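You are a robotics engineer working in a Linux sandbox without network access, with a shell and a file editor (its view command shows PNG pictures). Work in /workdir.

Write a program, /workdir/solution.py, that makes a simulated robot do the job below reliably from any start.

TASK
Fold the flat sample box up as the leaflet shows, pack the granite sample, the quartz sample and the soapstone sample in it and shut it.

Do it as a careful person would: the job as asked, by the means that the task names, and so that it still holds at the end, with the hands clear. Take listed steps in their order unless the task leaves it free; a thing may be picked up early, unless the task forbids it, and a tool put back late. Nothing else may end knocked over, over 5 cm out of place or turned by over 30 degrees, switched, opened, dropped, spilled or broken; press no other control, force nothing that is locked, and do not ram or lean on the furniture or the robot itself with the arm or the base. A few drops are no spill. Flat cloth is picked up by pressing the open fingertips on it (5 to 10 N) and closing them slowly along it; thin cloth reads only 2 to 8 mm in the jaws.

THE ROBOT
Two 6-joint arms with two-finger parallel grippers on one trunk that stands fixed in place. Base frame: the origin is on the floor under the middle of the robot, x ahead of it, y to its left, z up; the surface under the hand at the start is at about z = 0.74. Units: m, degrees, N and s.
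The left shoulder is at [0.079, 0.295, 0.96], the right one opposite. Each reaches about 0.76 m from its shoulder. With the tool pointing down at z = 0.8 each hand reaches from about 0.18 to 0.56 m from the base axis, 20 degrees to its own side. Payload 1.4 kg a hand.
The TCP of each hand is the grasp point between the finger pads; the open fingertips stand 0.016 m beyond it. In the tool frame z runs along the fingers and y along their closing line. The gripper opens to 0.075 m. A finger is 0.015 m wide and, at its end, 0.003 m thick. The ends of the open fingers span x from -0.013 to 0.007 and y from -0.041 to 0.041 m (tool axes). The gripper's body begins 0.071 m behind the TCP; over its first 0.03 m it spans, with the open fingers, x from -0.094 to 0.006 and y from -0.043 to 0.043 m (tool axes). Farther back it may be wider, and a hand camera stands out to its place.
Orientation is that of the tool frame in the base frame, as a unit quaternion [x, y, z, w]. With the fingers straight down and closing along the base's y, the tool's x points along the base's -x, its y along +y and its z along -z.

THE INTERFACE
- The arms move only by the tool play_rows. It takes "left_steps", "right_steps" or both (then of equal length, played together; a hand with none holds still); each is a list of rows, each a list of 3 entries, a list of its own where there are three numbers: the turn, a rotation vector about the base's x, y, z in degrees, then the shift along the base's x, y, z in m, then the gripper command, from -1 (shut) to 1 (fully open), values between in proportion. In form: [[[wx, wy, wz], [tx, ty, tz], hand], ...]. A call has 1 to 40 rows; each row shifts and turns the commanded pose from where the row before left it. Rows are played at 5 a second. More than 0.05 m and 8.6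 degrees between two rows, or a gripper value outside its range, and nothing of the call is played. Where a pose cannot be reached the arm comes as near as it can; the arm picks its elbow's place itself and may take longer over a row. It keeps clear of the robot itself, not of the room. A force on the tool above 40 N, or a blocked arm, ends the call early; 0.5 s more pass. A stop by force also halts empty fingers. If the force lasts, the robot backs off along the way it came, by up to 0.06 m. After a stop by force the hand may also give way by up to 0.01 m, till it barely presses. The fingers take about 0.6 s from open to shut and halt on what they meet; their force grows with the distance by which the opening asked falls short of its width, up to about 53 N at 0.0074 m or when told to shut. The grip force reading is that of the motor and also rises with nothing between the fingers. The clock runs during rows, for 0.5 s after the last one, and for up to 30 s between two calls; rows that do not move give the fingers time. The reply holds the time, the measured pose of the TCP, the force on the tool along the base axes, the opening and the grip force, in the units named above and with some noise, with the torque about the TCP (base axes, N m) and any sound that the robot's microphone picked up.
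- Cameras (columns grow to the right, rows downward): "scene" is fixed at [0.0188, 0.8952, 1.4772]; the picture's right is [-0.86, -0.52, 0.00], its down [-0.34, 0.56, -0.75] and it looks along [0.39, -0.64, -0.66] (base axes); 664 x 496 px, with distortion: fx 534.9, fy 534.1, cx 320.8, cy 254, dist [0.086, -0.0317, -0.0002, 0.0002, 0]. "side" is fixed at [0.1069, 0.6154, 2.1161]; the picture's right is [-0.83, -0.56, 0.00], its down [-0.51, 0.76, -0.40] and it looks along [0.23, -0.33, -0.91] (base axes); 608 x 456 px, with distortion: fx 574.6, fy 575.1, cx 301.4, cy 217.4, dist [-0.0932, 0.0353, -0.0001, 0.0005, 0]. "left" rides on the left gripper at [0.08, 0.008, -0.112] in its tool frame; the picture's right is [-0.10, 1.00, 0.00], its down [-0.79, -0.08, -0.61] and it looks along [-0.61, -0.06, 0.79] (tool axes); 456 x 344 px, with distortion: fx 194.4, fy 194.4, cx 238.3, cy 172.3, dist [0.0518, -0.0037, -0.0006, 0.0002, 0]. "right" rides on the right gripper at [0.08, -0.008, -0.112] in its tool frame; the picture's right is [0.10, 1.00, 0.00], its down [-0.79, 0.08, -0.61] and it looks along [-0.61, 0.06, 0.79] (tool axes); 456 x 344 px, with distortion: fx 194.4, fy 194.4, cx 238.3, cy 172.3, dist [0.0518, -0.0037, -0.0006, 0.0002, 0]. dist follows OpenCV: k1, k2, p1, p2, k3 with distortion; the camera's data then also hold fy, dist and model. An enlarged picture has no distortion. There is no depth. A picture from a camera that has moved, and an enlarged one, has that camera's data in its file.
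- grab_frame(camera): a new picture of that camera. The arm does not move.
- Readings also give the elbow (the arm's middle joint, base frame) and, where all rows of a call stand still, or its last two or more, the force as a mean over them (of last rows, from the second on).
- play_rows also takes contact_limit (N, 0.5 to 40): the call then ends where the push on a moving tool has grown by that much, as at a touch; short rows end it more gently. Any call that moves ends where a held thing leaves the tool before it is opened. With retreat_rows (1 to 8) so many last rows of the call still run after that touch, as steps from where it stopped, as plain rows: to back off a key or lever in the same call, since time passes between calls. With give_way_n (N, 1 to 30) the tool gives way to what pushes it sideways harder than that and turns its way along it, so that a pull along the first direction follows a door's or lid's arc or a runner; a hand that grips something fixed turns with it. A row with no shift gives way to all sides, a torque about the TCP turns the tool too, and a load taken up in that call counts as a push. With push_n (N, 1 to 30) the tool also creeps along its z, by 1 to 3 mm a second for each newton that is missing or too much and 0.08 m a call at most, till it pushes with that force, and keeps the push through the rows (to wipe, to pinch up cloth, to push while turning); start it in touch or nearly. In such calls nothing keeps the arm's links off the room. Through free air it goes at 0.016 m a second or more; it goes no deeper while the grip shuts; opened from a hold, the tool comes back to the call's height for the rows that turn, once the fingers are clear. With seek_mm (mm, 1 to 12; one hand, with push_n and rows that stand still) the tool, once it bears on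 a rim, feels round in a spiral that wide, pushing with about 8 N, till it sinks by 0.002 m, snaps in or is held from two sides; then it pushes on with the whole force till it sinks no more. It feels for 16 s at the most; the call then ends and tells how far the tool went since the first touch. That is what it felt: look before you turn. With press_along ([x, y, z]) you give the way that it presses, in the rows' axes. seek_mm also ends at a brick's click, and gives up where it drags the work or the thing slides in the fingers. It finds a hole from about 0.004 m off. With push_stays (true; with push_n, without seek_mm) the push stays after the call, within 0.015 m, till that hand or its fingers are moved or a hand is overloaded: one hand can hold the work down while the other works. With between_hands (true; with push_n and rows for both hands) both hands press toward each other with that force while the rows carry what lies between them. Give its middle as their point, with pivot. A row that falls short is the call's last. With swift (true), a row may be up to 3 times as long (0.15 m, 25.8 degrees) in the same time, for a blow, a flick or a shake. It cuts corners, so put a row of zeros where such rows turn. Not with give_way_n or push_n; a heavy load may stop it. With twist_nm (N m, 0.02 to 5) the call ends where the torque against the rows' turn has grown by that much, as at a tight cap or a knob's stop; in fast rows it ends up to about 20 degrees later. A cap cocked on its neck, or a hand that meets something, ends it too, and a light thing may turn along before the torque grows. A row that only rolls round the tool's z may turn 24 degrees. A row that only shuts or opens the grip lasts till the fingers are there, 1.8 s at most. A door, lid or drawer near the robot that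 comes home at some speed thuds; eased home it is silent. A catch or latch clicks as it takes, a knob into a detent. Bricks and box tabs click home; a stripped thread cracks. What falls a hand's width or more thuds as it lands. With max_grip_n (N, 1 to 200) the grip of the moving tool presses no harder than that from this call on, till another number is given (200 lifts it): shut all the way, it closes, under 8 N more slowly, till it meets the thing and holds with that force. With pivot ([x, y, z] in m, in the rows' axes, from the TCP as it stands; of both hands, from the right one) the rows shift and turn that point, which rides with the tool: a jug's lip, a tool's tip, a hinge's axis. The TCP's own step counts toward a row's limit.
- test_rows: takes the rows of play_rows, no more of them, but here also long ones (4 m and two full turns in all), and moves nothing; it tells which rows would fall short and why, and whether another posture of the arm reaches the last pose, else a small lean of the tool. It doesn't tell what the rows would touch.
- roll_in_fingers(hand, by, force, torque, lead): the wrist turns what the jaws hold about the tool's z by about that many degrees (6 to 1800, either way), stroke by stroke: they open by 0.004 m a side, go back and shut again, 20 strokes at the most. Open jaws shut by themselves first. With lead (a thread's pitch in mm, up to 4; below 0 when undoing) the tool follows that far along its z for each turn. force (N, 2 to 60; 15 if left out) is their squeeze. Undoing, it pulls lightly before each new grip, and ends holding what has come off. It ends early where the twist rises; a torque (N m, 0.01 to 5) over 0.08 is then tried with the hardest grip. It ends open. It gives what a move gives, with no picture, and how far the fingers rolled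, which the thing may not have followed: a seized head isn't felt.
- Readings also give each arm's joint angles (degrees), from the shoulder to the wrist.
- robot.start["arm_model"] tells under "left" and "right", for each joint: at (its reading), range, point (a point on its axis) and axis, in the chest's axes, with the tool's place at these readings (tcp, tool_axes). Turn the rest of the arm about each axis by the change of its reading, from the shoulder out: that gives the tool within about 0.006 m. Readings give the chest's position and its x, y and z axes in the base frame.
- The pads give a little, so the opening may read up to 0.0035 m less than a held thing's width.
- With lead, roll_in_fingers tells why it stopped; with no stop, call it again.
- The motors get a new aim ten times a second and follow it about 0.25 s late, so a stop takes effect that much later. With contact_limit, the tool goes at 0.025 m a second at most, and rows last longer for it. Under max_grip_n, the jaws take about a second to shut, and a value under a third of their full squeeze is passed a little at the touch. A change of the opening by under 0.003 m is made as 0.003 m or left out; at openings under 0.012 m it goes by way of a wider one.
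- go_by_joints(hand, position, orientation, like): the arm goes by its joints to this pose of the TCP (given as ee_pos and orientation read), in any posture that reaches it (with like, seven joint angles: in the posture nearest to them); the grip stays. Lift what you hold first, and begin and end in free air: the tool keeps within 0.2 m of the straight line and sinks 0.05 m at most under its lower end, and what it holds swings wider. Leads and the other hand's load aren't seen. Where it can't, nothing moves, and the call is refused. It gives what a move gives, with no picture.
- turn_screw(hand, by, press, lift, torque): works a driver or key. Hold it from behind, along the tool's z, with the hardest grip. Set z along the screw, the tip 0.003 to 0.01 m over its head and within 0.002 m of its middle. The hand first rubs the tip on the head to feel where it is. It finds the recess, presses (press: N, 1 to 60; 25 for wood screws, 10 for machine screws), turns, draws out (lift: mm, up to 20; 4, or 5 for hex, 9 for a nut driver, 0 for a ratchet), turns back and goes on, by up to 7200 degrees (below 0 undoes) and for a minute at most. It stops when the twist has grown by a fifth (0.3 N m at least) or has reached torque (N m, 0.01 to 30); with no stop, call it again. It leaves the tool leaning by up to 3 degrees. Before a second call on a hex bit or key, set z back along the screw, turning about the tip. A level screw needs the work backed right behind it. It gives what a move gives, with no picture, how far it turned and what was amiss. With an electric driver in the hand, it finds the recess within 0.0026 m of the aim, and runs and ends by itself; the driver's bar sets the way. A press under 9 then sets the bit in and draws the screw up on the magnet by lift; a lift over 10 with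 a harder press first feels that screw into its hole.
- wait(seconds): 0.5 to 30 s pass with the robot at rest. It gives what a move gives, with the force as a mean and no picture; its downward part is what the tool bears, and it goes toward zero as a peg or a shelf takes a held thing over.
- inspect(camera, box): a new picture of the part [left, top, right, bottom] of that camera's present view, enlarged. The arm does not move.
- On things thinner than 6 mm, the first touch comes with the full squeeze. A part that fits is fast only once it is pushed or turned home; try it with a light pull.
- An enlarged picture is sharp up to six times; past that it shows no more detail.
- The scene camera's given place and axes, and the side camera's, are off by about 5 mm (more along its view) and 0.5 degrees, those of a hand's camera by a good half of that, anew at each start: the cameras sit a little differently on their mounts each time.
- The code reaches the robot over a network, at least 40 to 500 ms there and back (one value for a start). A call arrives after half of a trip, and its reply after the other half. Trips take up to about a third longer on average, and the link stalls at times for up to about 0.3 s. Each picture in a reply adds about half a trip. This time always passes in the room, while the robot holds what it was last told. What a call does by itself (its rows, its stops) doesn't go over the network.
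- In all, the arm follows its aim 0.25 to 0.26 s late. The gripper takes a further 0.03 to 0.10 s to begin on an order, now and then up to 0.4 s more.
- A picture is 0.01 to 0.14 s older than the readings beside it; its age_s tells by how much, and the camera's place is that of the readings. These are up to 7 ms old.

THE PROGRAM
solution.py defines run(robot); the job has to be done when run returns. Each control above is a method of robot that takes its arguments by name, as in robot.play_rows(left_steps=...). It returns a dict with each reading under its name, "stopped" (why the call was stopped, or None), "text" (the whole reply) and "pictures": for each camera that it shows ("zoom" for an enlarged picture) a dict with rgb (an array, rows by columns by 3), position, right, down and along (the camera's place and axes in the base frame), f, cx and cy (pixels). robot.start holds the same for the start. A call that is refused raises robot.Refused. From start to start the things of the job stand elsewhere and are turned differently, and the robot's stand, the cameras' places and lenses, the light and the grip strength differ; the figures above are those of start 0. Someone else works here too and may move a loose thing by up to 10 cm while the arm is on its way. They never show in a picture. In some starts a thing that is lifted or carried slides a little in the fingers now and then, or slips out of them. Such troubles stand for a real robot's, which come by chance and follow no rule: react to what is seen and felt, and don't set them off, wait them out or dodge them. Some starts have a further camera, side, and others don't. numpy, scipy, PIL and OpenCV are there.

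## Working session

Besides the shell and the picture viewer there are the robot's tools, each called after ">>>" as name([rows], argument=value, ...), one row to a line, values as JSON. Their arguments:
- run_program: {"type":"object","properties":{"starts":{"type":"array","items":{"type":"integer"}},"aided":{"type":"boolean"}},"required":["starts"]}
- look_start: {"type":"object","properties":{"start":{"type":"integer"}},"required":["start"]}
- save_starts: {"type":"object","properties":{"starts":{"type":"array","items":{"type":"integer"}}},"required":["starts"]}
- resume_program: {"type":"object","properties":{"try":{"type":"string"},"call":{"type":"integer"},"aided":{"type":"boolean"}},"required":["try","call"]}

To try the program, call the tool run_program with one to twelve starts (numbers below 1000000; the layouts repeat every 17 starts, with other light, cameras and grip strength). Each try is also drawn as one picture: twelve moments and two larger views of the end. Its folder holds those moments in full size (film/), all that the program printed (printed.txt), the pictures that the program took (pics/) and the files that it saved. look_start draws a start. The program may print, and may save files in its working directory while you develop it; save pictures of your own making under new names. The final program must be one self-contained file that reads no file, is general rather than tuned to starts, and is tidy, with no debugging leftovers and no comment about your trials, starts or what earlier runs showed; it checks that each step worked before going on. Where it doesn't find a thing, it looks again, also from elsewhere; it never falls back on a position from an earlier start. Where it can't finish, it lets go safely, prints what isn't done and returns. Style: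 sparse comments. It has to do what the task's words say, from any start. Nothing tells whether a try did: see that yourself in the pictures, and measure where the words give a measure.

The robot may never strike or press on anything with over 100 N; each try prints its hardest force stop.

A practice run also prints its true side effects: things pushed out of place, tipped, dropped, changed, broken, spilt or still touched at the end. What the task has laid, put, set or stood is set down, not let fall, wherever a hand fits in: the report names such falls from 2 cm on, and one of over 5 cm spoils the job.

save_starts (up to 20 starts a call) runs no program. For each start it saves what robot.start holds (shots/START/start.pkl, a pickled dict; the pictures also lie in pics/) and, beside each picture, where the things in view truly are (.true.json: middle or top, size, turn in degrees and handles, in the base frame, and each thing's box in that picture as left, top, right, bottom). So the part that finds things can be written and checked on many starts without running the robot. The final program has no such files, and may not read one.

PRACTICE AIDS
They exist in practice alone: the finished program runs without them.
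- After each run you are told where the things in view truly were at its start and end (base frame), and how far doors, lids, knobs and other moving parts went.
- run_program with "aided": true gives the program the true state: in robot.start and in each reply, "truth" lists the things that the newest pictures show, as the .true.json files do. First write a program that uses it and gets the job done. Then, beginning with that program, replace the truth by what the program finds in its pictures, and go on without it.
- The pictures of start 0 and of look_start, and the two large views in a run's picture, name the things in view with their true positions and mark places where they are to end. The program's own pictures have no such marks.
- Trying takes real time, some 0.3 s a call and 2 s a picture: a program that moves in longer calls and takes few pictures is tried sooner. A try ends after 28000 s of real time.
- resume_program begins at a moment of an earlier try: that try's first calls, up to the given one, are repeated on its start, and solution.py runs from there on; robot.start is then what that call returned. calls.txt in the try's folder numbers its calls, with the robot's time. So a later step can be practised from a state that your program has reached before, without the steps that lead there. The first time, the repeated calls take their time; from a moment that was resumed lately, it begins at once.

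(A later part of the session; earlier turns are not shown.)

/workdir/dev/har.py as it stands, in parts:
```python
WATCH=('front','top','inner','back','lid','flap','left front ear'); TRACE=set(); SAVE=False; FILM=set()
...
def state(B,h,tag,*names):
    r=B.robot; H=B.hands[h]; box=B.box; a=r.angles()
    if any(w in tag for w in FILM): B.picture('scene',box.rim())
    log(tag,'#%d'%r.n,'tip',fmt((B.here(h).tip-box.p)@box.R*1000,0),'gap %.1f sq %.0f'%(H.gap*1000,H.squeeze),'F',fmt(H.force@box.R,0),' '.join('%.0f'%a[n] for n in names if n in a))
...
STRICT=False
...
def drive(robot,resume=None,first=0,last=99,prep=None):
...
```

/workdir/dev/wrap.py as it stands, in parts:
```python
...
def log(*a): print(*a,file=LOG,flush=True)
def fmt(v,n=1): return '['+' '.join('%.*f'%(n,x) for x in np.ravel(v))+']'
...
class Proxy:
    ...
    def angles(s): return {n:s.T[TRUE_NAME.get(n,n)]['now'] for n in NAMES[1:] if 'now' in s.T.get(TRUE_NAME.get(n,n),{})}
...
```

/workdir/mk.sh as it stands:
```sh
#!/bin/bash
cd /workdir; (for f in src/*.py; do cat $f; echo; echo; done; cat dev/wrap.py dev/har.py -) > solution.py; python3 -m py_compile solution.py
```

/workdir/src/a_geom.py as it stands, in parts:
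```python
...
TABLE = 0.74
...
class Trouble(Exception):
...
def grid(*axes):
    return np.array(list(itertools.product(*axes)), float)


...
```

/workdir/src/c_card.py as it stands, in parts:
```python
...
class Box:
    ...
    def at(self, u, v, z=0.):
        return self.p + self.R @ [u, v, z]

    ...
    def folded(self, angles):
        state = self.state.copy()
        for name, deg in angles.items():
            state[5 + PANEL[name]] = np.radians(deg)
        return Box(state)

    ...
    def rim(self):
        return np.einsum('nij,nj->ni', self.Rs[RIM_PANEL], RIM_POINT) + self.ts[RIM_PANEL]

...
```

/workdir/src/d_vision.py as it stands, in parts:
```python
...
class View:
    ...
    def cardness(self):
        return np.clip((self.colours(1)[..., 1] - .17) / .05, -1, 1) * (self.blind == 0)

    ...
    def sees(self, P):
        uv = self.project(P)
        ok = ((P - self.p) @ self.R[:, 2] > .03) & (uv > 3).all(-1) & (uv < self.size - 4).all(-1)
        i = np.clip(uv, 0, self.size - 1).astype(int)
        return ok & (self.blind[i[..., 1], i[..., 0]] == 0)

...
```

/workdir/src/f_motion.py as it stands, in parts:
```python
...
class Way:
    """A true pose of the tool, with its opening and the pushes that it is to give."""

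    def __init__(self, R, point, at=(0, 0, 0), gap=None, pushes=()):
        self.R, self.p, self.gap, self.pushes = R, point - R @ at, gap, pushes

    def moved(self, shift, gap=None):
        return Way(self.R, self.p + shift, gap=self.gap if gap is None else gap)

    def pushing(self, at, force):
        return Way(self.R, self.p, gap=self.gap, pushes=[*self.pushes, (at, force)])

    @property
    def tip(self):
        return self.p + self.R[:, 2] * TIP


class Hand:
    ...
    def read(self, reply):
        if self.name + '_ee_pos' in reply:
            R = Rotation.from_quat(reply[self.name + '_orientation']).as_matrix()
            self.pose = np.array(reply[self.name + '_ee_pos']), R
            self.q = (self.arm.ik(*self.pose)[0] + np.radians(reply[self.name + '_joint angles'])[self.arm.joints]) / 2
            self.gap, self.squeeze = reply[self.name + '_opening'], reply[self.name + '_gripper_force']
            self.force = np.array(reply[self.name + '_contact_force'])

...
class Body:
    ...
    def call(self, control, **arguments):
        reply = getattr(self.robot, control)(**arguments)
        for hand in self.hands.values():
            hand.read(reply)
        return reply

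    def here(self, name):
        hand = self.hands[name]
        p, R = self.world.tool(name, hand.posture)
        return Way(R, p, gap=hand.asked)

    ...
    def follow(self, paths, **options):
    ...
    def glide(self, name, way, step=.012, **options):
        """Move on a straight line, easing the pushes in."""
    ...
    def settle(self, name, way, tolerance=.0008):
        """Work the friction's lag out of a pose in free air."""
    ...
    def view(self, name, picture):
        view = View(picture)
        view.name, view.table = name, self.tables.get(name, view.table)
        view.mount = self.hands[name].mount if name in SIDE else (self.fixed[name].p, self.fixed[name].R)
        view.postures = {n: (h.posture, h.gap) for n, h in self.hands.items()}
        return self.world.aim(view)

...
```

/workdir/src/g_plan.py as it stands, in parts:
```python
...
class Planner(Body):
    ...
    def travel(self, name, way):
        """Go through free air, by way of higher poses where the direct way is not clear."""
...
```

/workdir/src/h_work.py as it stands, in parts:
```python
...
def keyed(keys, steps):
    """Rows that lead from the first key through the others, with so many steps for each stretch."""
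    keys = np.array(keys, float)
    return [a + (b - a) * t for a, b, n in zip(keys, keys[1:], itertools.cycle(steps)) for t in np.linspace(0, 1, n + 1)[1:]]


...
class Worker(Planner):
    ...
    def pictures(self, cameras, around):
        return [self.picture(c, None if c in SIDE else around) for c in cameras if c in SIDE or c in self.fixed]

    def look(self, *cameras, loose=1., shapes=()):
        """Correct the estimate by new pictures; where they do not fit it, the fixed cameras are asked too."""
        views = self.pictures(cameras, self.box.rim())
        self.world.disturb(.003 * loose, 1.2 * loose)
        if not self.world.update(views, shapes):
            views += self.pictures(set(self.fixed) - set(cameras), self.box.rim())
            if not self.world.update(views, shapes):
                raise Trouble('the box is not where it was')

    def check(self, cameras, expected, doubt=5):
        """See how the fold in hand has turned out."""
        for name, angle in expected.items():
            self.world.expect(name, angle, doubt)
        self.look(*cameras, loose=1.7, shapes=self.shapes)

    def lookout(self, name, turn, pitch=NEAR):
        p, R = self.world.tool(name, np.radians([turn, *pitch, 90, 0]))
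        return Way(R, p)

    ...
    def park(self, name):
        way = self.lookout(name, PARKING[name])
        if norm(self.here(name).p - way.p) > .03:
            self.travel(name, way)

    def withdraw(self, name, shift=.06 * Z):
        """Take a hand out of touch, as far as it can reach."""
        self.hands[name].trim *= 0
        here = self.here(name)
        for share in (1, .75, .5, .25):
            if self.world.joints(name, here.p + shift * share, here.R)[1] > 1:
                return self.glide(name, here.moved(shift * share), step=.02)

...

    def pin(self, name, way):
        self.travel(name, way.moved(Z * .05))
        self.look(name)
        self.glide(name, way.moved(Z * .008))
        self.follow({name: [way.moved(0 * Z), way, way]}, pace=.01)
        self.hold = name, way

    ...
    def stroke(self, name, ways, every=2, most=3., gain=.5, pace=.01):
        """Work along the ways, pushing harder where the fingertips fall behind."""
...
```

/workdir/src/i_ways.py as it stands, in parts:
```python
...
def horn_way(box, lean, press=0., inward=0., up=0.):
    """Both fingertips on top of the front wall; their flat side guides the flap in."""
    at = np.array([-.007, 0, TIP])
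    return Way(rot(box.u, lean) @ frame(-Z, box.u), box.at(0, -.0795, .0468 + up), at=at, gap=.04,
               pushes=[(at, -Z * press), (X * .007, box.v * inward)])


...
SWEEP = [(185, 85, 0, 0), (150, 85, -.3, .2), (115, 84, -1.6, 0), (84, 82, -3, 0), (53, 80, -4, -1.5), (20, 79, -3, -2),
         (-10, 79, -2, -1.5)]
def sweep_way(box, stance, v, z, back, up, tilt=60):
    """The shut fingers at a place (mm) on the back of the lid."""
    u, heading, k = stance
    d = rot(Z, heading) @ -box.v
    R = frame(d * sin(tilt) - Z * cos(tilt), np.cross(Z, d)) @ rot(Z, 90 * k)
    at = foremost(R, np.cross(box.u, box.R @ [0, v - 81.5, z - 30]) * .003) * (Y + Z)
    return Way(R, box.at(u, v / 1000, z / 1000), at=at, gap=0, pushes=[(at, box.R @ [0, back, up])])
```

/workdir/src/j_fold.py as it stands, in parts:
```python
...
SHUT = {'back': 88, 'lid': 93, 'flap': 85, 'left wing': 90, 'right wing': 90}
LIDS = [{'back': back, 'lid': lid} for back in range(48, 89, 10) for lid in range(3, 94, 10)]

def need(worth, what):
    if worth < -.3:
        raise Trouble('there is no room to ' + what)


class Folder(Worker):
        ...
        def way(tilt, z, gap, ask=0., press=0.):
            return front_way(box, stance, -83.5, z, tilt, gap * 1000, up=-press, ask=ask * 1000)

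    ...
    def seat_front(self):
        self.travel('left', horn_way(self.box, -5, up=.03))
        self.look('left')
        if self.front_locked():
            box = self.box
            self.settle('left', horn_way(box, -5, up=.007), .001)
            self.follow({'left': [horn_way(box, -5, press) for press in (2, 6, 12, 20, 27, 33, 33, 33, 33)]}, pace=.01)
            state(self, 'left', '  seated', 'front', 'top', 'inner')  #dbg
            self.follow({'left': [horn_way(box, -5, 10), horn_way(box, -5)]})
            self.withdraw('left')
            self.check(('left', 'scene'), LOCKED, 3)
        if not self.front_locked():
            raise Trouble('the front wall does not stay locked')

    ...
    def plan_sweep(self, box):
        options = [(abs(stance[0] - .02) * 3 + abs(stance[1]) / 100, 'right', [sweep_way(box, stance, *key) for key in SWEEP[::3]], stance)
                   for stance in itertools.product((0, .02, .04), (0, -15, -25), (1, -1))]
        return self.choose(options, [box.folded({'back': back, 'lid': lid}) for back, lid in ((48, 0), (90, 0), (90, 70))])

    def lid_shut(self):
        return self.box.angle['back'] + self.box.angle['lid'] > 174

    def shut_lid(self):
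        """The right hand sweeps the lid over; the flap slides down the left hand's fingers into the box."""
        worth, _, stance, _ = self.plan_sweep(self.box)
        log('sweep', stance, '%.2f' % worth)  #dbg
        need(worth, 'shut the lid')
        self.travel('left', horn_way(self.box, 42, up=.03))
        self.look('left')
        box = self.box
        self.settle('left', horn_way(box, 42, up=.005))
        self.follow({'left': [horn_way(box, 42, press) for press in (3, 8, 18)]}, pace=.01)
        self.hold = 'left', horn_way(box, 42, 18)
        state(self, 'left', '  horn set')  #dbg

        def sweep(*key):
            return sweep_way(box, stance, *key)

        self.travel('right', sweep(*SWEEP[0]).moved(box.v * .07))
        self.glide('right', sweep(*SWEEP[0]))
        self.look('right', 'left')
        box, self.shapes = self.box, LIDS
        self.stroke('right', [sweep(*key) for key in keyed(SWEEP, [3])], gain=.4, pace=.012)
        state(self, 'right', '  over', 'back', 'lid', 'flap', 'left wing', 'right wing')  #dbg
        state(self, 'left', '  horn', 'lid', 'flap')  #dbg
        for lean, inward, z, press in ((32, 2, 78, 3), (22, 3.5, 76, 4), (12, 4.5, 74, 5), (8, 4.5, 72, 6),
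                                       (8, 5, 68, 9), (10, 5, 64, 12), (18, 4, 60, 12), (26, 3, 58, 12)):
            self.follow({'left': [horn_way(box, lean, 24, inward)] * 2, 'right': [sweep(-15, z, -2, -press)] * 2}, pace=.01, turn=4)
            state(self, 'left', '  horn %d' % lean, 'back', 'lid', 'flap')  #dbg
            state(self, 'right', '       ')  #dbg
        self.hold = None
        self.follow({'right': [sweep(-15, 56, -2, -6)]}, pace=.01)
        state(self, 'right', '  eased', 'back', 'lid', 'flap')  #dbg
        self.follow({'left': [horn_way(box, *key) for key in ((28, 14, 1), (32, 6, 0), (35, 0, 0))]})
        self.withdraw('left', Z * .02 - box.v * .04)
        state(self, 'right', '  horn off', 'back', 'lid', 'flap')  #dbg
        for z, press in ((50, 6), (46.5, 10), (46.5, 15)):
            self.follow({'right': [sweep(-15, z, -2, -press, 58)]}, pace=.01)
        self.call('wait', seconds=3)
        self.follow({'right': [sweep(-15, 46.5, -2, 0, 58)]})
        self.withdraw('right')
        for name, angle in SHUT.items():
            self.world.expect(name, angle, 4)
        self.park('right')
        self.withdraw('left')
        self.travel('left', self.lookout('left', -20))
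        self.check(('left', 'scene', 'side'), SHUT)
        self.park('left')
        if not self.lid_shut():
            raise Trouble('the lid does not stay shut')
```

View /tmp/a.png

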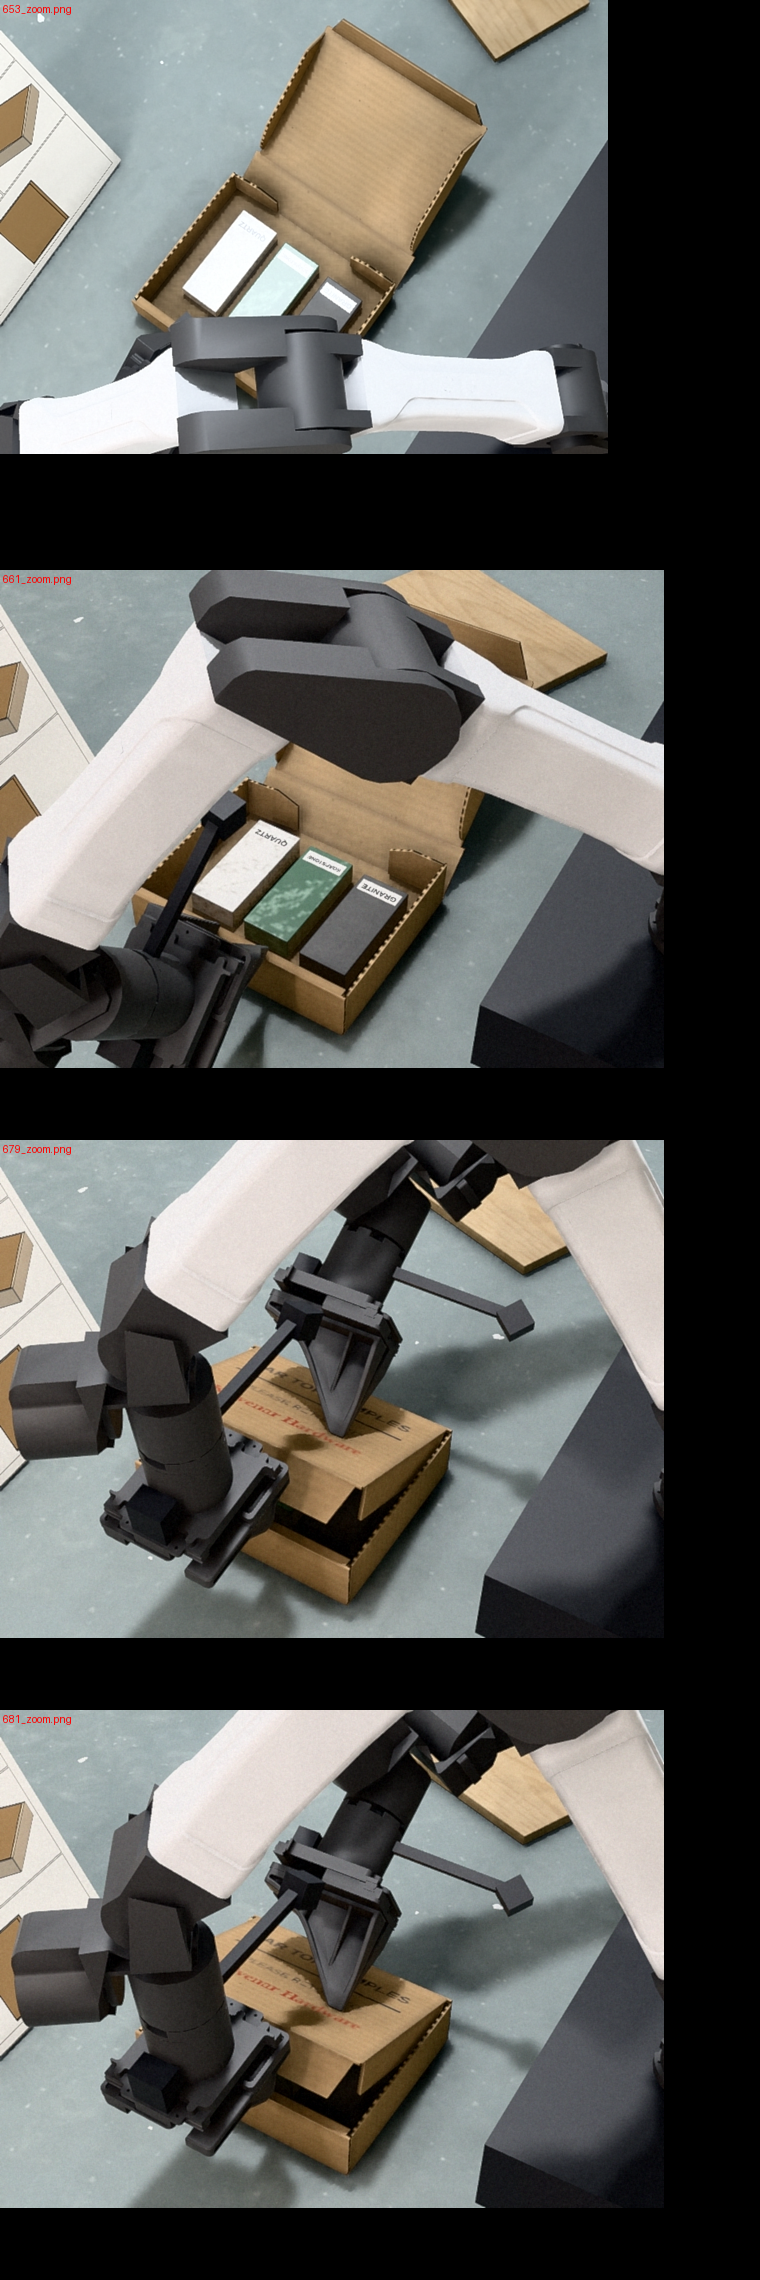

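```bash
cd /workdir; cat src/d_vision.py src/e_z_room.py
```

```text
# ---------------------------------------------------------------- pictures

class View:
    """An undistorted picture with its pinhole camera."""

    def __init__(self, picture):
        self.f, self.centre = picture['f'], np.array([picture['cx'], picture['cy']])
        self.p = np.array(picture['position'], float)
        self.R = Rotation.from_matrix(np.c_[picture['right'], picture['down'], picture['along']]).as_matrix()
        rgb = np.ascontiguousarray(picture['rgb'][..., :3])
        self.size = np.array(rgb.shape[1::-1])
        self.blind = np.zeros(rgb.shape[:2], np.uint8)
        if picture.get('dist') is not None:
            K = np.array([[self.f, 0, self.centre[0]], [0, self.f, self.centre[1]], [0, 0, 1]])
            lens = K.copy()
            lens[1, 1] = picture.get('fy', self.f)
            maps = cv2.initUndistortRectifyMap(lens, np.array(picture['dist']), None, K, tuple(self.size), cv2.CV_32FC1)
            rgb = cv2.remap(rgb, *maps, cv2.INTER_CUBIC, borderMode=cv2.BORDER_REPLICATE)
            self.blind = cv2.remap(self.blind, *maps, cv2.INTER_NEAREST, borderValue=1)
        self.rgb = rgb
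        soft = cv2.GaussianBlur(rgb.astype(np.float32), (0, 0), .6)
        self.light = np.log(soft.mean(2) + 25)
        self.warmth = (soft[..., 0] - soft[..., 2]) / (soft.sum(2) + 120)
        self.table = np.zeros(3)

    def colours(self, blur):
        """Brightness, redness and greenness, relative to the table's."""
        tone = np.log(cv2.GaussianBlur(self.rgb.astype(np.float32), (0, 0), blur) + 25)
        return (tone @ np.array([[1 / 3, 1, -.5], [1 / 3, 0, 1], [1 / 3, -1, -.5]]) - self.table).astype(np.float32)

    def cardness(self):
        return np.clip((self.colours(1)[..., 1] - .17) / .05, -1, 1) * (self.blind == 0)

    def stoneness(self):
        colours = self.colours(.8)
        return np.clip(np.minimum((.28 - colours[..., 1]) / .1, (off_table(colours) - .9) / .6), 0, 1)

    def read(self, image, P):
        """An image's values at points in space; zero where they are not in view."""
        values = self.sample(image, self.project(P))
        return (values.T * self.sees(P).T).T

    def project(self, P):
        Q = (P - self.p) @ self.R
        return Q[..., :2] / np.maximum(Q[..., 2:], .01) * self.f + self.centre

    def rays(self, uv):
        return unit(np.c_[(uv - self.centre) / self.f, np.ones(len(uv))]) @ self.R.T

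    def sample(self, image, uv):
        count = uv.size // 2
        flat = np.resize(uv.astype(np.float32), (count // 1000 + 1, 1000, 2))
        values = cv2.remap(image, flat, None, cv2.INTER_LINEAR, borderMode=cv2.BORDER_REPLICATE)
        return values.reshape(-1, *image.shape[2:])[:count].reshape(uv.shape[:-1] + image.shape[2:])

    def sees(self, P):
        uv = self.project(P)
        ok = ((P - self.p) @ self.R[:, 2] > .03) & (uv > 3).all(-1) & (uv < self.size - 4).all(-1)
        i = np.clip(uv, 0, self.size - 1).astype(int)
        return ok & (self.blind[i[..., 1], i[..., 0]] == 0)

    def cover(self, blocks, pad):
        for block in blocks:
            depth = (block - self.p) @ self.R[:, 2]
            if depth.max() > .02:
                hull = cv2.convexHull(np.clip(self.project(block), -9000, 9000).astype(np.int32))
                cv2.fillConvexPoly(self.blind, hull, 1)
                cv2.polylines(self.blind, [hull], True, 1, int(2 * pad * self.f / max(depth.mean(), .1)) + 1)

    def across(self, P, along, outward):
        """Picture normals of edges, and how a shift of their points shows along those."""
        uv = self.project(P)
        t = unit(self.project(P + along * 1e-4) - uv + 1e-9)
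        n = np.c_[t[:, 1], -t[:, 0]]
        Q = (P - self.p) @ self.R
        gain = np.c_[n, -(n * Q[:, :2]).sum(1) / Q[:, 2]] @ self.R.T * (self.f / Q[:, 2:])
        flip = np.where((gain * outward).sum(1) < 0, -1, 1)[:, None]
        return uv, n * flip, gain * flip


def off_table(colours):
    """Below 1 for the table's colour, in light or shade."""
    light, red, green = np.moveaxis(colours, -1, 0)
    return np.sqrt((red / .05) ** 2 + (green / .022) ** 2 + (np.maximum(np.maximum(light - .07, -.8 - light), 0) / .08) ** 2)


def peaks(response, offsets, reach):
    """Best peak of each row near offset zero: its place and strength."""
    j = (response[:, 1:-1] * np.exp(-.5 * (offsets[1:-1] / reach[:, None]) ** 2)).argmax(1) + 1
    i = np.arange(len(j))
    a, b, c = response[i, j - 1], response[i, j], response[i, j + 1]
    fine = np.clip((a - c) / np.minimum(a - 2 * b + c, -1e-6), -1, 1) / 2
    return offsets[j] + fine * (offsets[1] - offsets[0]), b


def finger_outline(hand, opening):
    """Silhouette of the gripper as its own camera sees it: points, directions, outward normals."""
    g, k = opening * 500, -SIDE[hand]
    lines = [((-.45, -k * 22, -71.5), (-.45, -k * 6, -71.5), (0, 0, 1))]
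    for s in (1, -1):
        lines += [((-14.75, s * g, 4), (-37.1, s * g, -30), (-1, 0, 1)),
                  ((7, s * (g + 1.44), 12), (7, s * (g + 4.86), -6), (0, s, 0)),
                  ((7, s * (g + 7.77), -18), (7, s * (g + 17.84), -42), (0, s, 0)),
                  ((4.25, s * (g + 1.2), 16), (4.25, s * (g + 1.8), 16), (0, 0, 1))]
    a, b, n = np.repeat(np.array(lines), 5, 0).transpose(1, 0, 2)
    return (a + (b - a) * np.tile(np.linspace(0, 1, 5), len(lines))[:, None]) / 1000, unit(b - a), n


# ---------------------------------------------------------------- finding things

def table_colour(views):
    """The table's colour for one camera, from its wide views."""
    P = grid(np.arange(.25, .65, .01), np.arange(-.3, .7, .01), [TABLE])
    C = np.vstack([(v.read(v.colours(1.5), P) + v.table)[v.sees(P)] for v in views])
    if len(C) < 100:
        return None
    C = C[abs(C[:, 1] - np.percentile(C[:, 1], 15)) < .035]
    C = C[abs(C[:, 2] - np.median(C[:, 2])) < .03]
    return np.r_[np.percentile(C[:, 0], 65), np.median(C[:, 1:], 0)]


def find_card(views, box, centres, yaws):
    """The place and turn at which the box's panels cover the most card colour."""
    images, P = [v.cardness() for v in views], box.faces() - box.p
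    scores = [sum(v.read(image, centres[:, None] + P @ rot(Z, yaw - box.yaw).T).sum(1) for v, image in zip(views, images))
              for yaw in yaws]
    j, i = np.unravel_index(np.argmax(scores), np.shape(scores))
    return centres[i], yaws[j]


class Room:
    """What stands on the table: all space through which no camera sees the bare table or the blank."""
    CORNER, CELL, SHAPE = np.array([.25, -.32, TABLE + .005]), .01, (60, 100, 30)

    def __init__(self, views, box):
        P = self.CORNER + np.moveaxis(np.indices(self.SHAPE), 0, -1) * self.CELL
        clear = np.zeros(self.SHAPE)
        for view in views:
            bare = (off_table(view.colours(1.5)) < 1).astype(np.uint8)
            for name, outline in zip(NAMES, OUTLINE):
                corners = view.project(np.array([box.on(name, *p) for p in outline])).astype(np.int32)
                cv2.fillPoly(bare, [np.clip(corners, -9000, 9000)], 1)
            bare = cv2.morphologyEx(cv2.medianBlur(bare, 5), cv2.MORPH_CLOSE, np.ones((7, 7)))
            clear += view.read(cv2.erode(bare, np.ones((3, 3))).astype(np.float32), P)
        taken = np.cumprod(clear < [1.5] + [.5] * (self.SHAPE[2] - 1), 2) > 0
        self.footprint = ndimage.binary_opening(taken[..., 0], np.ones((3, 3)))
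        # The leaflet's stand leans back, which hides the space over its foot from every camera.
        depth = np.zeros(self.SHAPE[:2])
        for i, row in enumerate(self.footprint):
            depth[i] = (depth[i - 1] + 1) * row
        taken &= (np.arange(self.SHAPE[2]) < 3 + 1.5 * depth[..., None]) & self.footprint[..., None]
        labels = ndimage.label(self.footprint)[0]
        tall = np.isin(labels, labels[taken[..., 19]])[..., None]
        low = np.arange(self.SHAPE[2]) < 4
        self.fields = [ndimage.distance_transform_edt(~(taken & kept)) * self.CELL if (taken & kept).any()
                       else np.ones(self.SHAPE) for kept in (tall | low, tall)]

    def distance(self, P, tall=False):
        cell = (P - self.CORNER) / self.CELL
        i = np.clip(np.round(cell), 0, np.array(self.SHAPE) - 1).astype(int)
        return np.hypot(self.fields[tall][i[..., 0], i[..., 1], i[..., 2]], norm(cell - i) * self.CELL) - self.CELL / 2


STONE = np.array([.042, .1, .02])
TINTS = {'granite': (-.35, .07, -.03), 'quartz': (.3, .08, -.03), 'soapstone': (-.2, -.03, .14)}


class Stone:
    """A sample lying flat: the middle of its underside and the heading of its short side."""

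    def __init__(self, p, yaw, score=1.):
        self.p, self.yaw, self.score = p, yaw, score

    def points(self, across, along, up=(1,)):
        return self.p + (grid(across, along, up) * STONE) @ rot(Z, self.yaw).T

    def unlike(self, name, views):
        P = self.points(np.linspace(-.25, .25, 4), np.linspace(-.28, .28, 6))
        colours = np.vstack([v.read(v.colours(1), P)[v.sees(P)] for v in views])
        return norm((np.median(colours, 0) - TINTS[name]) / (.3, .15, .05))


def find_stones(views, places, yaws, slack=.005):
    """Stones among the given places and turns, best first."""
    images = [v.stoneness() for v in views]
    tops = places + Z * STONE[2]
    places = places[sum(v.read(image - .4, tops) for v, image in zip(views, images)) > 0]
    long, short = grid((-1, 1), np.linspace(-.8, .8, 6), [0]), grid(np.linspace(-.6, .6, 4), (-1, 1), [0])
    found = []
    for yaw in yaws:
        R = rot(Z, yaw)
        border = places[:, None] + np.vstack([long, short]) * STONE / 2 @ R.T + Z * STONE[2]
        out = np.vstack([long * X, short * Y]) @ R.T
        score, seen = np.zeros((2, len(places)))
        for view, image in zip(views, images):
            flank = ((view.p - places) @ out.T > 0)[..., None] * Z * STONE[2]
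            inner, outer = border - out * slack, border + out * slack - flank
            ok = view.sees(inner) & view.sees(outer)
            score += ((view.read(image, inner) - view.read(image, outer)) * ok).mean(1)
            seen += ok.mean(1)
        score /= seen + .25
        found += [Stone(places[i], yaw, score[i]) for i in np.flatnonzero(score > .25)]
    stones = []
    while found:
        best = max(found, key=lambda s: s.score)
        R = rot(Z, best.yaw)
        close = (abs((np.array([s.p for s in found]) - best.p) @ R)[:, :2] < (.036, .07)).all(1)
        near = [s for s, c in zip(found, close) if c and s.score > best.score - .025]
        found = [s for s, c in zip(found, close) if not c]
        stones.append(Stone(np.mean([s.p for s in near], 0), best.yaw + np.mean([wrap(s.yaw - best.yaw, 180) for s in near]),
                            best.score))
    return stones


def refine_stone(views, stone, reach=.012, turn=10):
    steps = np.arange(-reach, reach + .001, .002)
    places = grid(stone.p[0] + steps, stone.p[1] + steps, stone.p[2:])
    return next(iter(find_stones(views, places, stone.yaw + np.arange(-turn, turn + 1, 2.5), .003)), None)
```

```bash
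cd /workdir; python3 - <<'E'
s=open('src/j_fold.py').read()
a=s.index("    def lid_shut(self):")
s=s[:a]+'''    def shut_lid(self):
        """The right hand sweeps the lid over; the flap slides down the left hand's fingers into the box."""
        worth, _, stance, _ = self.plan_sweep(self.box)
        log('sweep', stance, '%.2f' % worth)  #dbg
        need(worth, 'shut the lid')
        self.travel('left', horn_way(self.box, 42, up=.025))
        self.look('left', loose=2)
        self.hold = 'left', horn_way(self.box, 42, 18)
        self.land(*self.hold)
        state(self, 'left', '  horn set')  #dbg
        first = sweep_way(self.box, stance, *SWEEP[0])
        self.travel('right', first.moved(self.box.v * .07))
        self.glide('right', first)
        self.look('right', 'left')
        self.shapes = LIDS
        self.stroke('right', [sweep_way(self.box, stance, *key) for key in keyed(SWEEP, [3])], gain=.4, pace=.012)
        state(self, 'right', '  over', 'back', 'lid', 'flap', 'left wing', 'right wing')  #dbg
        self.hold = None
        self.expect(AJAR, 6)
        self.tuck(stance)
        self.park('right')
        self.withdraw('left')
        self.inspect_lid()

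    def tuck(self, stance):
        box = self.box

        def both(lean, inward, z, press):
            self.follow({'left': [horn_way(box, lean, 24, inward)] * 2, 'right': [sweep_way(box, stance, -15, z, -2, -press)] * 2},
                        pace=.01, turn=4)
            state(self, 'left', '  horn %d' % lean, 'back', 'lid', 'flap')  #dbg
            state(self, 'right', '       ')  #dbg
            return self.here('right').tip[2] - TABLE

        def lid(z, press):
            self.follow({'right': [sweep_way(box, stance, -15, z, -2, -press, 58)] * 2}, pace=.01)

        for key in ((32, 2, 78, 3), (22, 3.5, 76, 4), (12, 4.5, 74, 5), (4, 4.5, 72, 6)):
            high = both(*key)
        for press in (8, 10, 12, 14, 16):
            if both(4, 4.5, 64, press) < high - .012:
                break
        for key in ((12, 3, 60, 11), (22, 2, 58, 11), (28, 1, 56, 5)):
            low = both(*key)
        if low > .066:
            lid(75, 0)
            self.withdraw('right', Z * .05 + box.v * .1)
            raise Trouble('the flap does not go in')
        self.follow({'left': [horn_way(box, *key) for key in ((30, 12), (33, 5), (35, 0))]})
        self.withdraw('left', Z * .02 - box.v * .04)
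        state(self, 'right', '  horn off', 'back', 'lid', 'flap')  #dbg
        for z, press in ((50, 6), (46.5, 10), (46.5, 15)):
            lid(z, press)
        self.call('wait', seconds=2)
        lid(46.5, 0)
        self.withdraw('right')

    def inspect_lid(self):
        """The lid is shut if card covers the whole top and lies level."""
        self.expect(SHUT, 3)
        self.shapes = ()
        self.travel('left', self.lookout('left', -8))
        views = self.look('left', 'scene', 'side', loose=2)
        P = np.array([self.box.at(u, v, .047) for u, v in grid(np.linspace(-.075, .075, 12), np.linspace(-.055, .06, 8))])
        covers = [(view.read(view.cardness(), P) > 0).sum() / view.sees(P).sum() for view in views if view.sees(P).mean() > .5]
        log('  covers', fmt(covers, 2), '%.0f %.0f' % (self.box.angle['back'], self.box.angle['lid']))  #dbg
        self.park('left')
        if max(covers, default=0) < .8 or self.box.angle['back'] + self.box.angle['lid'] < 174:
            self.expect(AJAR, 6)
            self.shapes = LIDS
            raise Trouble('the lid does not stay shut')
'''
s=s.replace("LIDS = [","AJAR = {'back': 53, 'lid': 48, 'flap': 52}\nLIDS = [")
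s=s.replace('''            self.settle('left', horn_way(box, -5, up=.007), .001)
            self.follow({'left': [horn_way(box, -5, press) for press in (2, 6, 12, 20, 27, 33, 33, 33, 33)]}, pace=.01)
''','''            self.land('left', horn_way(box, -5, 12))
            self.follow({'left': [horn_way(box, -5, press) for press in (20, 27, 33, 33, 33, 33)]}, pace=.01)
''')
open('src/j_fold.py','w').write(s)
s=open('src/h_work.py').read()
s=s.replace('''        views = self.pictures(cameras, self.box.rim())
''','''        around = np.vstack([self.box.folded(shape).rim() for shape in [{}, *shapes[::7]]])
        views = self.pictures(cameras, around)
''').replace("self.pictures(set(self.fixed) - set(cameras), self.box.rim())","self.pictures(set(self.fixed) - set(cameras), around)")
s=s.replace('''                raise Trouble('the box is not where it was')

''','''                raise Trouble('the box is not where it was')
        return views

    def expect(self, angles, doubt):
        for name, angle in angles.items():
            self.world.expect(name, angle, doubt)

''')
s=s.replace('''        for name, angle in expected.items():
            self.world.expect(name, angle, doubt)
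        self.look(''','''        self.expect(expected, doubt)
        self.look(''')
s=s.replace('''    def pin(self, name, way):''','''    def land(self, name, way):
        """Set the fingertips down on their spot before they push, and again if they wander off it."""
        offset = np.zeros(3)
        for _ in range(3):
            self.settle(name, way.moved(offset + Z * .005), .001)
            self.follow({name: [way.moved(offset + Z * z) for z in (.003, .001, -.001, -.002)]
                         + [way.eased(share) for share in (.15, .4, .7, 1, 1)]}, pace=.01)
            miss = way.tip - self.here(name).tip
            log('   landed', fmt(miss @ self.box.R * 1000))  #dbg
            if abs(miss @ self.box.v) < .003:
                return
            offset += miss * (X + Y)
            self.follow({name: [way.eased(.3), way.moved(Z * .008)]})
            self.hands[name].trim *= 0

    def pin(self, name, way):''')
open('src/h_work.py','w').write(s)
s=open('src/f_motion.py').read()
s=s.replace('''    @property
    def tip(self):''','''    def eased(self, share):
        return Way(self.R, self.p, gap=self.gap, pushes=[(at, force * share) for at, force in self.pushes])

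    @property
    def tip(self):''')
open('src/f_motion.py','w').write(s)
E
./mk.sh <<'E'
SAVE=True; STRICT=True; WATCH=('back','lid','flap','left wing','right wing')
def run(robot): drive(robot,('075',590),7,7)
E
```

```text
(no output)
```

>>> resume_program(try="075_start0", call=590, aided=true)

```text
start 0: the program ran to its end; ended at 1132 s after 50 calls; force stops 0; side effects: none; picture: runs/078_start0/film.png
truly, at the start (base frame, m): flat sample box middle [0.327, 0.181, 0.741], turned -100.0 degrees; granite sample middle [0.325, -0.084, 0.764], turned -21.0 degrees; flat sample box inside top [0.329, 0.181, 0.743], turned -100.0 degrees; quartz sample middle [0.396, -0.114, 0.764], turned -26.0 degrees; soapstone sample middle [0.468, -0.145, 0.764], turned -22.0 degrees; stone sample board middle [0.396, -0.114, 0.747], turned -23.0 degrees; flat sample box left side middle [0.348, 0.298, 0.741], turned to 0.0 degrees (shut 90.0, open 0.0); flat sample box back wall middle [0.429, 0.163, 0.741], turned to -0.0 degrees (shut 90.0, open 0.0); flat sample box front wall middle [0.225, 0.2, 0.741], turned to -0.0 degrees (shut 90.0, open 0.0); flat sample box left back ear middle [0.449, 0.28, 0.741], turned to 0.0 degrees (shut 90.0, open 0.0); flat sample box left front ear middle [0.244, 0.316, 0.741], turned to -0.0 degrees (shut 90.0, open 0.0); flat sample box wall top middle [0.201, 0.204, 0.741], turned to -0.0 degrees (shut 90.0, open 0.0); flat sample box right side middle [0.306, 0.065, 0.741], turned to 0.0 degrees (shut 90.0, open 0.0); flat sample box inner wall middle [0.177, 0.208, 0.741], turned to -0.0 degrees (shut 90.0, open 0.0); flat sample box right back ear middle [0.407, 0.047, 0.741], turned to 0.0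 degrees (shut 90.0, open 0.0); flat sample box right front ear middle [0.203, 0.084, 0.741], turned to -0.0 degrees (shut 90.0, open 0.0)
truly, at the end (base frame, m): flat sample box middle [0.361, 0.34, 0.741], turned 179.0 degrees; granite sample middle [0.303, 0.339, 0.753], turned -2.0 degrees; flat sample box inside top [0.361, 0.338, 0.743], turned 179.0 degrees; quartz sample middle [0.411, 0.33, 0.753], turned -2.0 degrees; soapstone sample middle [0.357, 0.334, 0.753], turned -2.0 degrees; flat sample box right front ear middle [0.293, 0.42, 0.763], turned to 89.5 degrees (shut 90.0, open 0.0); flat sample box wall top middle [0.363, 0.418, 0.784], turned to 94.0 degrees (shut 90.0, open 0.0); flat sample box right side middle [0.264, 0.342, 0.763], turned to 89.8 degrees (shut 90.0, open 0.0); flat sample box front wall middle [0.363, 0.421, 0.763], turned to 89.4 degrees (shut 90.0, open 0.0); flat sample box right lid wing middle [0.27, 0.337, 0.765], turned to 94.2 degrees (shut 90.0, open 0.0); flat sample box inner wall middle [0.362, 0.415, 0.763], turned to 85.8 degrees (shut 90.0, open 0.0); flat sample box lid flap middle [0.362, 0.41, 0.761], turned to 83.3 degrees (shut 90.0, open 0.0); flat sample box lid middle [0.36, 0.332, 0.781], turned to 95.2 degrees (shut 90.0, open 0.0); scrap tray middle [0.55, -0.295, 0.753], turned -90.0 degrees; stone sample board middle [0.396, -0.114, 0.747], turned -23.0 degrees; flat sample box right back ear middle [0.286, 0.263, 0.763], turned to 89.3 degrees (shut 90.0, open 0.0)
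truly, parts that move: flat sample box left side turns from 90 (shut) to 0 (open) degrees: 0 at the start, 0 to 89.8 on the way, 89.8 at the end; flat sample box back wall turns from 90 (shut) to 0 (open) degrees: -0 at the start, -0 to 90.7 on the way, 87.2 at the end; flat sample box front wall turns from 90 (shut) to 0 (open) degrees: -0 at the start, -0 to 90.6 on the way, 89.4 at the end; flat sample box left back ear turns from 90 (shut) to 0 (open) degrees: 0 at the start, 0 to 92.1 on the way, 89.3 at the end; flat sample box left front ear turns from 90 (shut) to 0 (open) degrees: -0 at the start, -0 to -0 on the way, -0 at the end; flat sample box wall top turns from 90 (shut) to 0 (open) degrees: -0 at the start, -0 to 94 on the way, 94 at the end; flat sample box right side turns from 90 (shut) to 0 (open) degrees: 0 at the start, 0 to 89.8 on the way, 89.8 at the end; flat sample box inner wall turns from 90 (shut) to 0 (open) degrees: -0 at the start, -0 to 85.8 on the way, 85.8 at the end
DONE
```

```bash
cd /workdir; ./lg "" 170 | sed 's/OFF top=-*[0-9]* inner=[0-9]*//'
```

```text
#### 078_start0
sweep (0.04, 0, 1) 0.94
   relax #591 left [-0.6 -1.8 1.3 -1.6 -0.5 0.5]
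  look #592 le 0.41 [-6 -0 -0]    flap=-5 rw=5
   landed [2.6 9.0 4.5]
   landed [3.4 1.0 -1.6]
  horn set #603 tip [-3 -75 53] gap 40.3 sq 0 F [1 3 18] 
   relax #604 right [0.1 0.8 0.4 -0.6 -0.8 0.3]
  look #607 rile 0.53 [-2 1 -1]    flap=-6 rw=5
  over #616 tip [41 -12 82] gap 0.0 sq 28 F [4 10 3] 91 68 50 94 95
  horn 32 #617 tip [1 -75 51] gap 40.3 sq 0 F [-0 -5 20] 91 68 56
        #617 tip [40 -14 83] gap 0.0 sq 28 F [4 12 6] 
  horn 22 #618 tip [1 -76 49] gap 40.3 sq 0 F [-1 -8 21] 91 66 68
        #618 tip [40 -13 88] gap 0.0 sq 28 F [2 12 8] 
  horn 12 #619 tip [2 -76 47] gap 40.3 sq 0 F [0 -8 22] 91 64 80
        #619 tip [41 -13 92] gap 0.0 sq 28 F [-1 7 11] 
  horn 4 #620 tip [3 -76 47] gap 40.3 sq 0 F [1 -8 21] 91 67 96
        #620 tip [39 -15 89] gap 0.0 sq 28 F [1 9 10] 
  horn 4 #621 tip [3 -75 47] gap 40.3 sq 0 F [1 -7 22] 88 95 84
        #621 tip [39 -12 48] gap 0.0 sq 28 F [-1 -1 6] 
  horn 12 #622 tip [-0 -76 48] gap 40.3 sq 0 F [2 -2 22] 88 95 84
        #622 tip [40 -13 52] gap 0.0 sq 27 F [2 6 11] 
  horn 22 #623 tip [-0 -75 49] gap 40.3 sq 0 F [2 0 23] 89 94 85
        #623 tip [40 -14 52] gap 0.0 sq 28 F [1 7 12] 
  horn 28 #624 tip [1 -75 50] gap 40.3 sq 0 F [3 1 22] 87 95 84
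        #624 tip [39 -12 45] gap 0.0 sq 28 F [1 5 3] 
  horn off #626 tip [40 -12 45] gap 0.0 sq 28 F [-0 4 4] 87 95 84
   relax #636 left [-1.4 -0.7 -1.7 0.5 -1.5 -2.1]
  look #639 lescsi 0.55 [-4 -3 -1]   
  covers [1.00 1.00 1.00] 87 95
   relax #640 left [-0.9 -0.6 -1.9 1.3 -1.5 -0.2]
== checkpoint 7 shut the lid (109s) call 640 t 1132.1 | front=89 top=94 inner=86 back=87 lid=95 flap=83 left=90 lfe=90 lbe=89 lw=93 right=90 rfe=90 rbe=89 rw=94
end front=89 top=94 inner=86 back=87 lid=95 flap=83 left=90 lfe=90 lbe=89 lw=93 right=90 rfe=90 rbe=89 rw=94
```

```bash
cd /workdir; wc -l src/*.py dev/*.py; cat mk.sh; cat lg; ls runs | tail -5
```

```text
    78 src/a_geom.py
   135 src/b_arm.py
   136 src/c_card.py
   108 src/d_vision.py
   236 src/e_world.py
   110 src/e_z_room.py
   196 src/f_motion.py
    76 src/g_plan.py
   173 src/h_work.py
   178 src/i_ways.py
   372 src/j_fold.py
   340 src/k_job.py
    47 dev/crease.py
    50 dev/curl.py
    10 dev/env.py
    21 dev/env2.py
     6 dev/env3.py
    62 dev/fold.py
    16 dev/front.py
     8 dev/front2.py
    51 dev/har.py
    16 dev/lib0.py
    80 dev/lib1.py
    31 dev/lib2.py
    97 dev/lib3.py
    28 dev/lib4.py
     8 dev/looks.py
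    24 dev/off.py
    22 dev/pack0.py
    12 dev/sheet.py
    24 dev/show.py
    60 dev/shut.py
    68 dev/study.py
    23 dev/study2.py
   161 dev/tools.py
    45 dev/wrap.py
  3108 total
#!/bin/bash
cd /workdir; (for f in src/*.py; do cat $f; echo; echo; done; cat dev/wrap.py dev/har.py -) > solution.py; python3 -m py_compile solution.py
#!/bin/bash
# lg [run prefix glob] [width]
for d in $(ls -d /workdir/runs/${1:-$(ls /workdir/runs | tail -1 | cut -c1-3)}*); do echo "#### $(basename $d)"; sed 's/np.float64//g; s/; the commanded pose is now the measured one//; s/ (the readings are from after the stop)//; s/ {.stopped in row.*//' $d/log.txt | grep -v "play_rows   {'stops so far" | cut -c1-${2:-170}; done
074_start0
075_start0
076_start0
077_start0
078_start0
```

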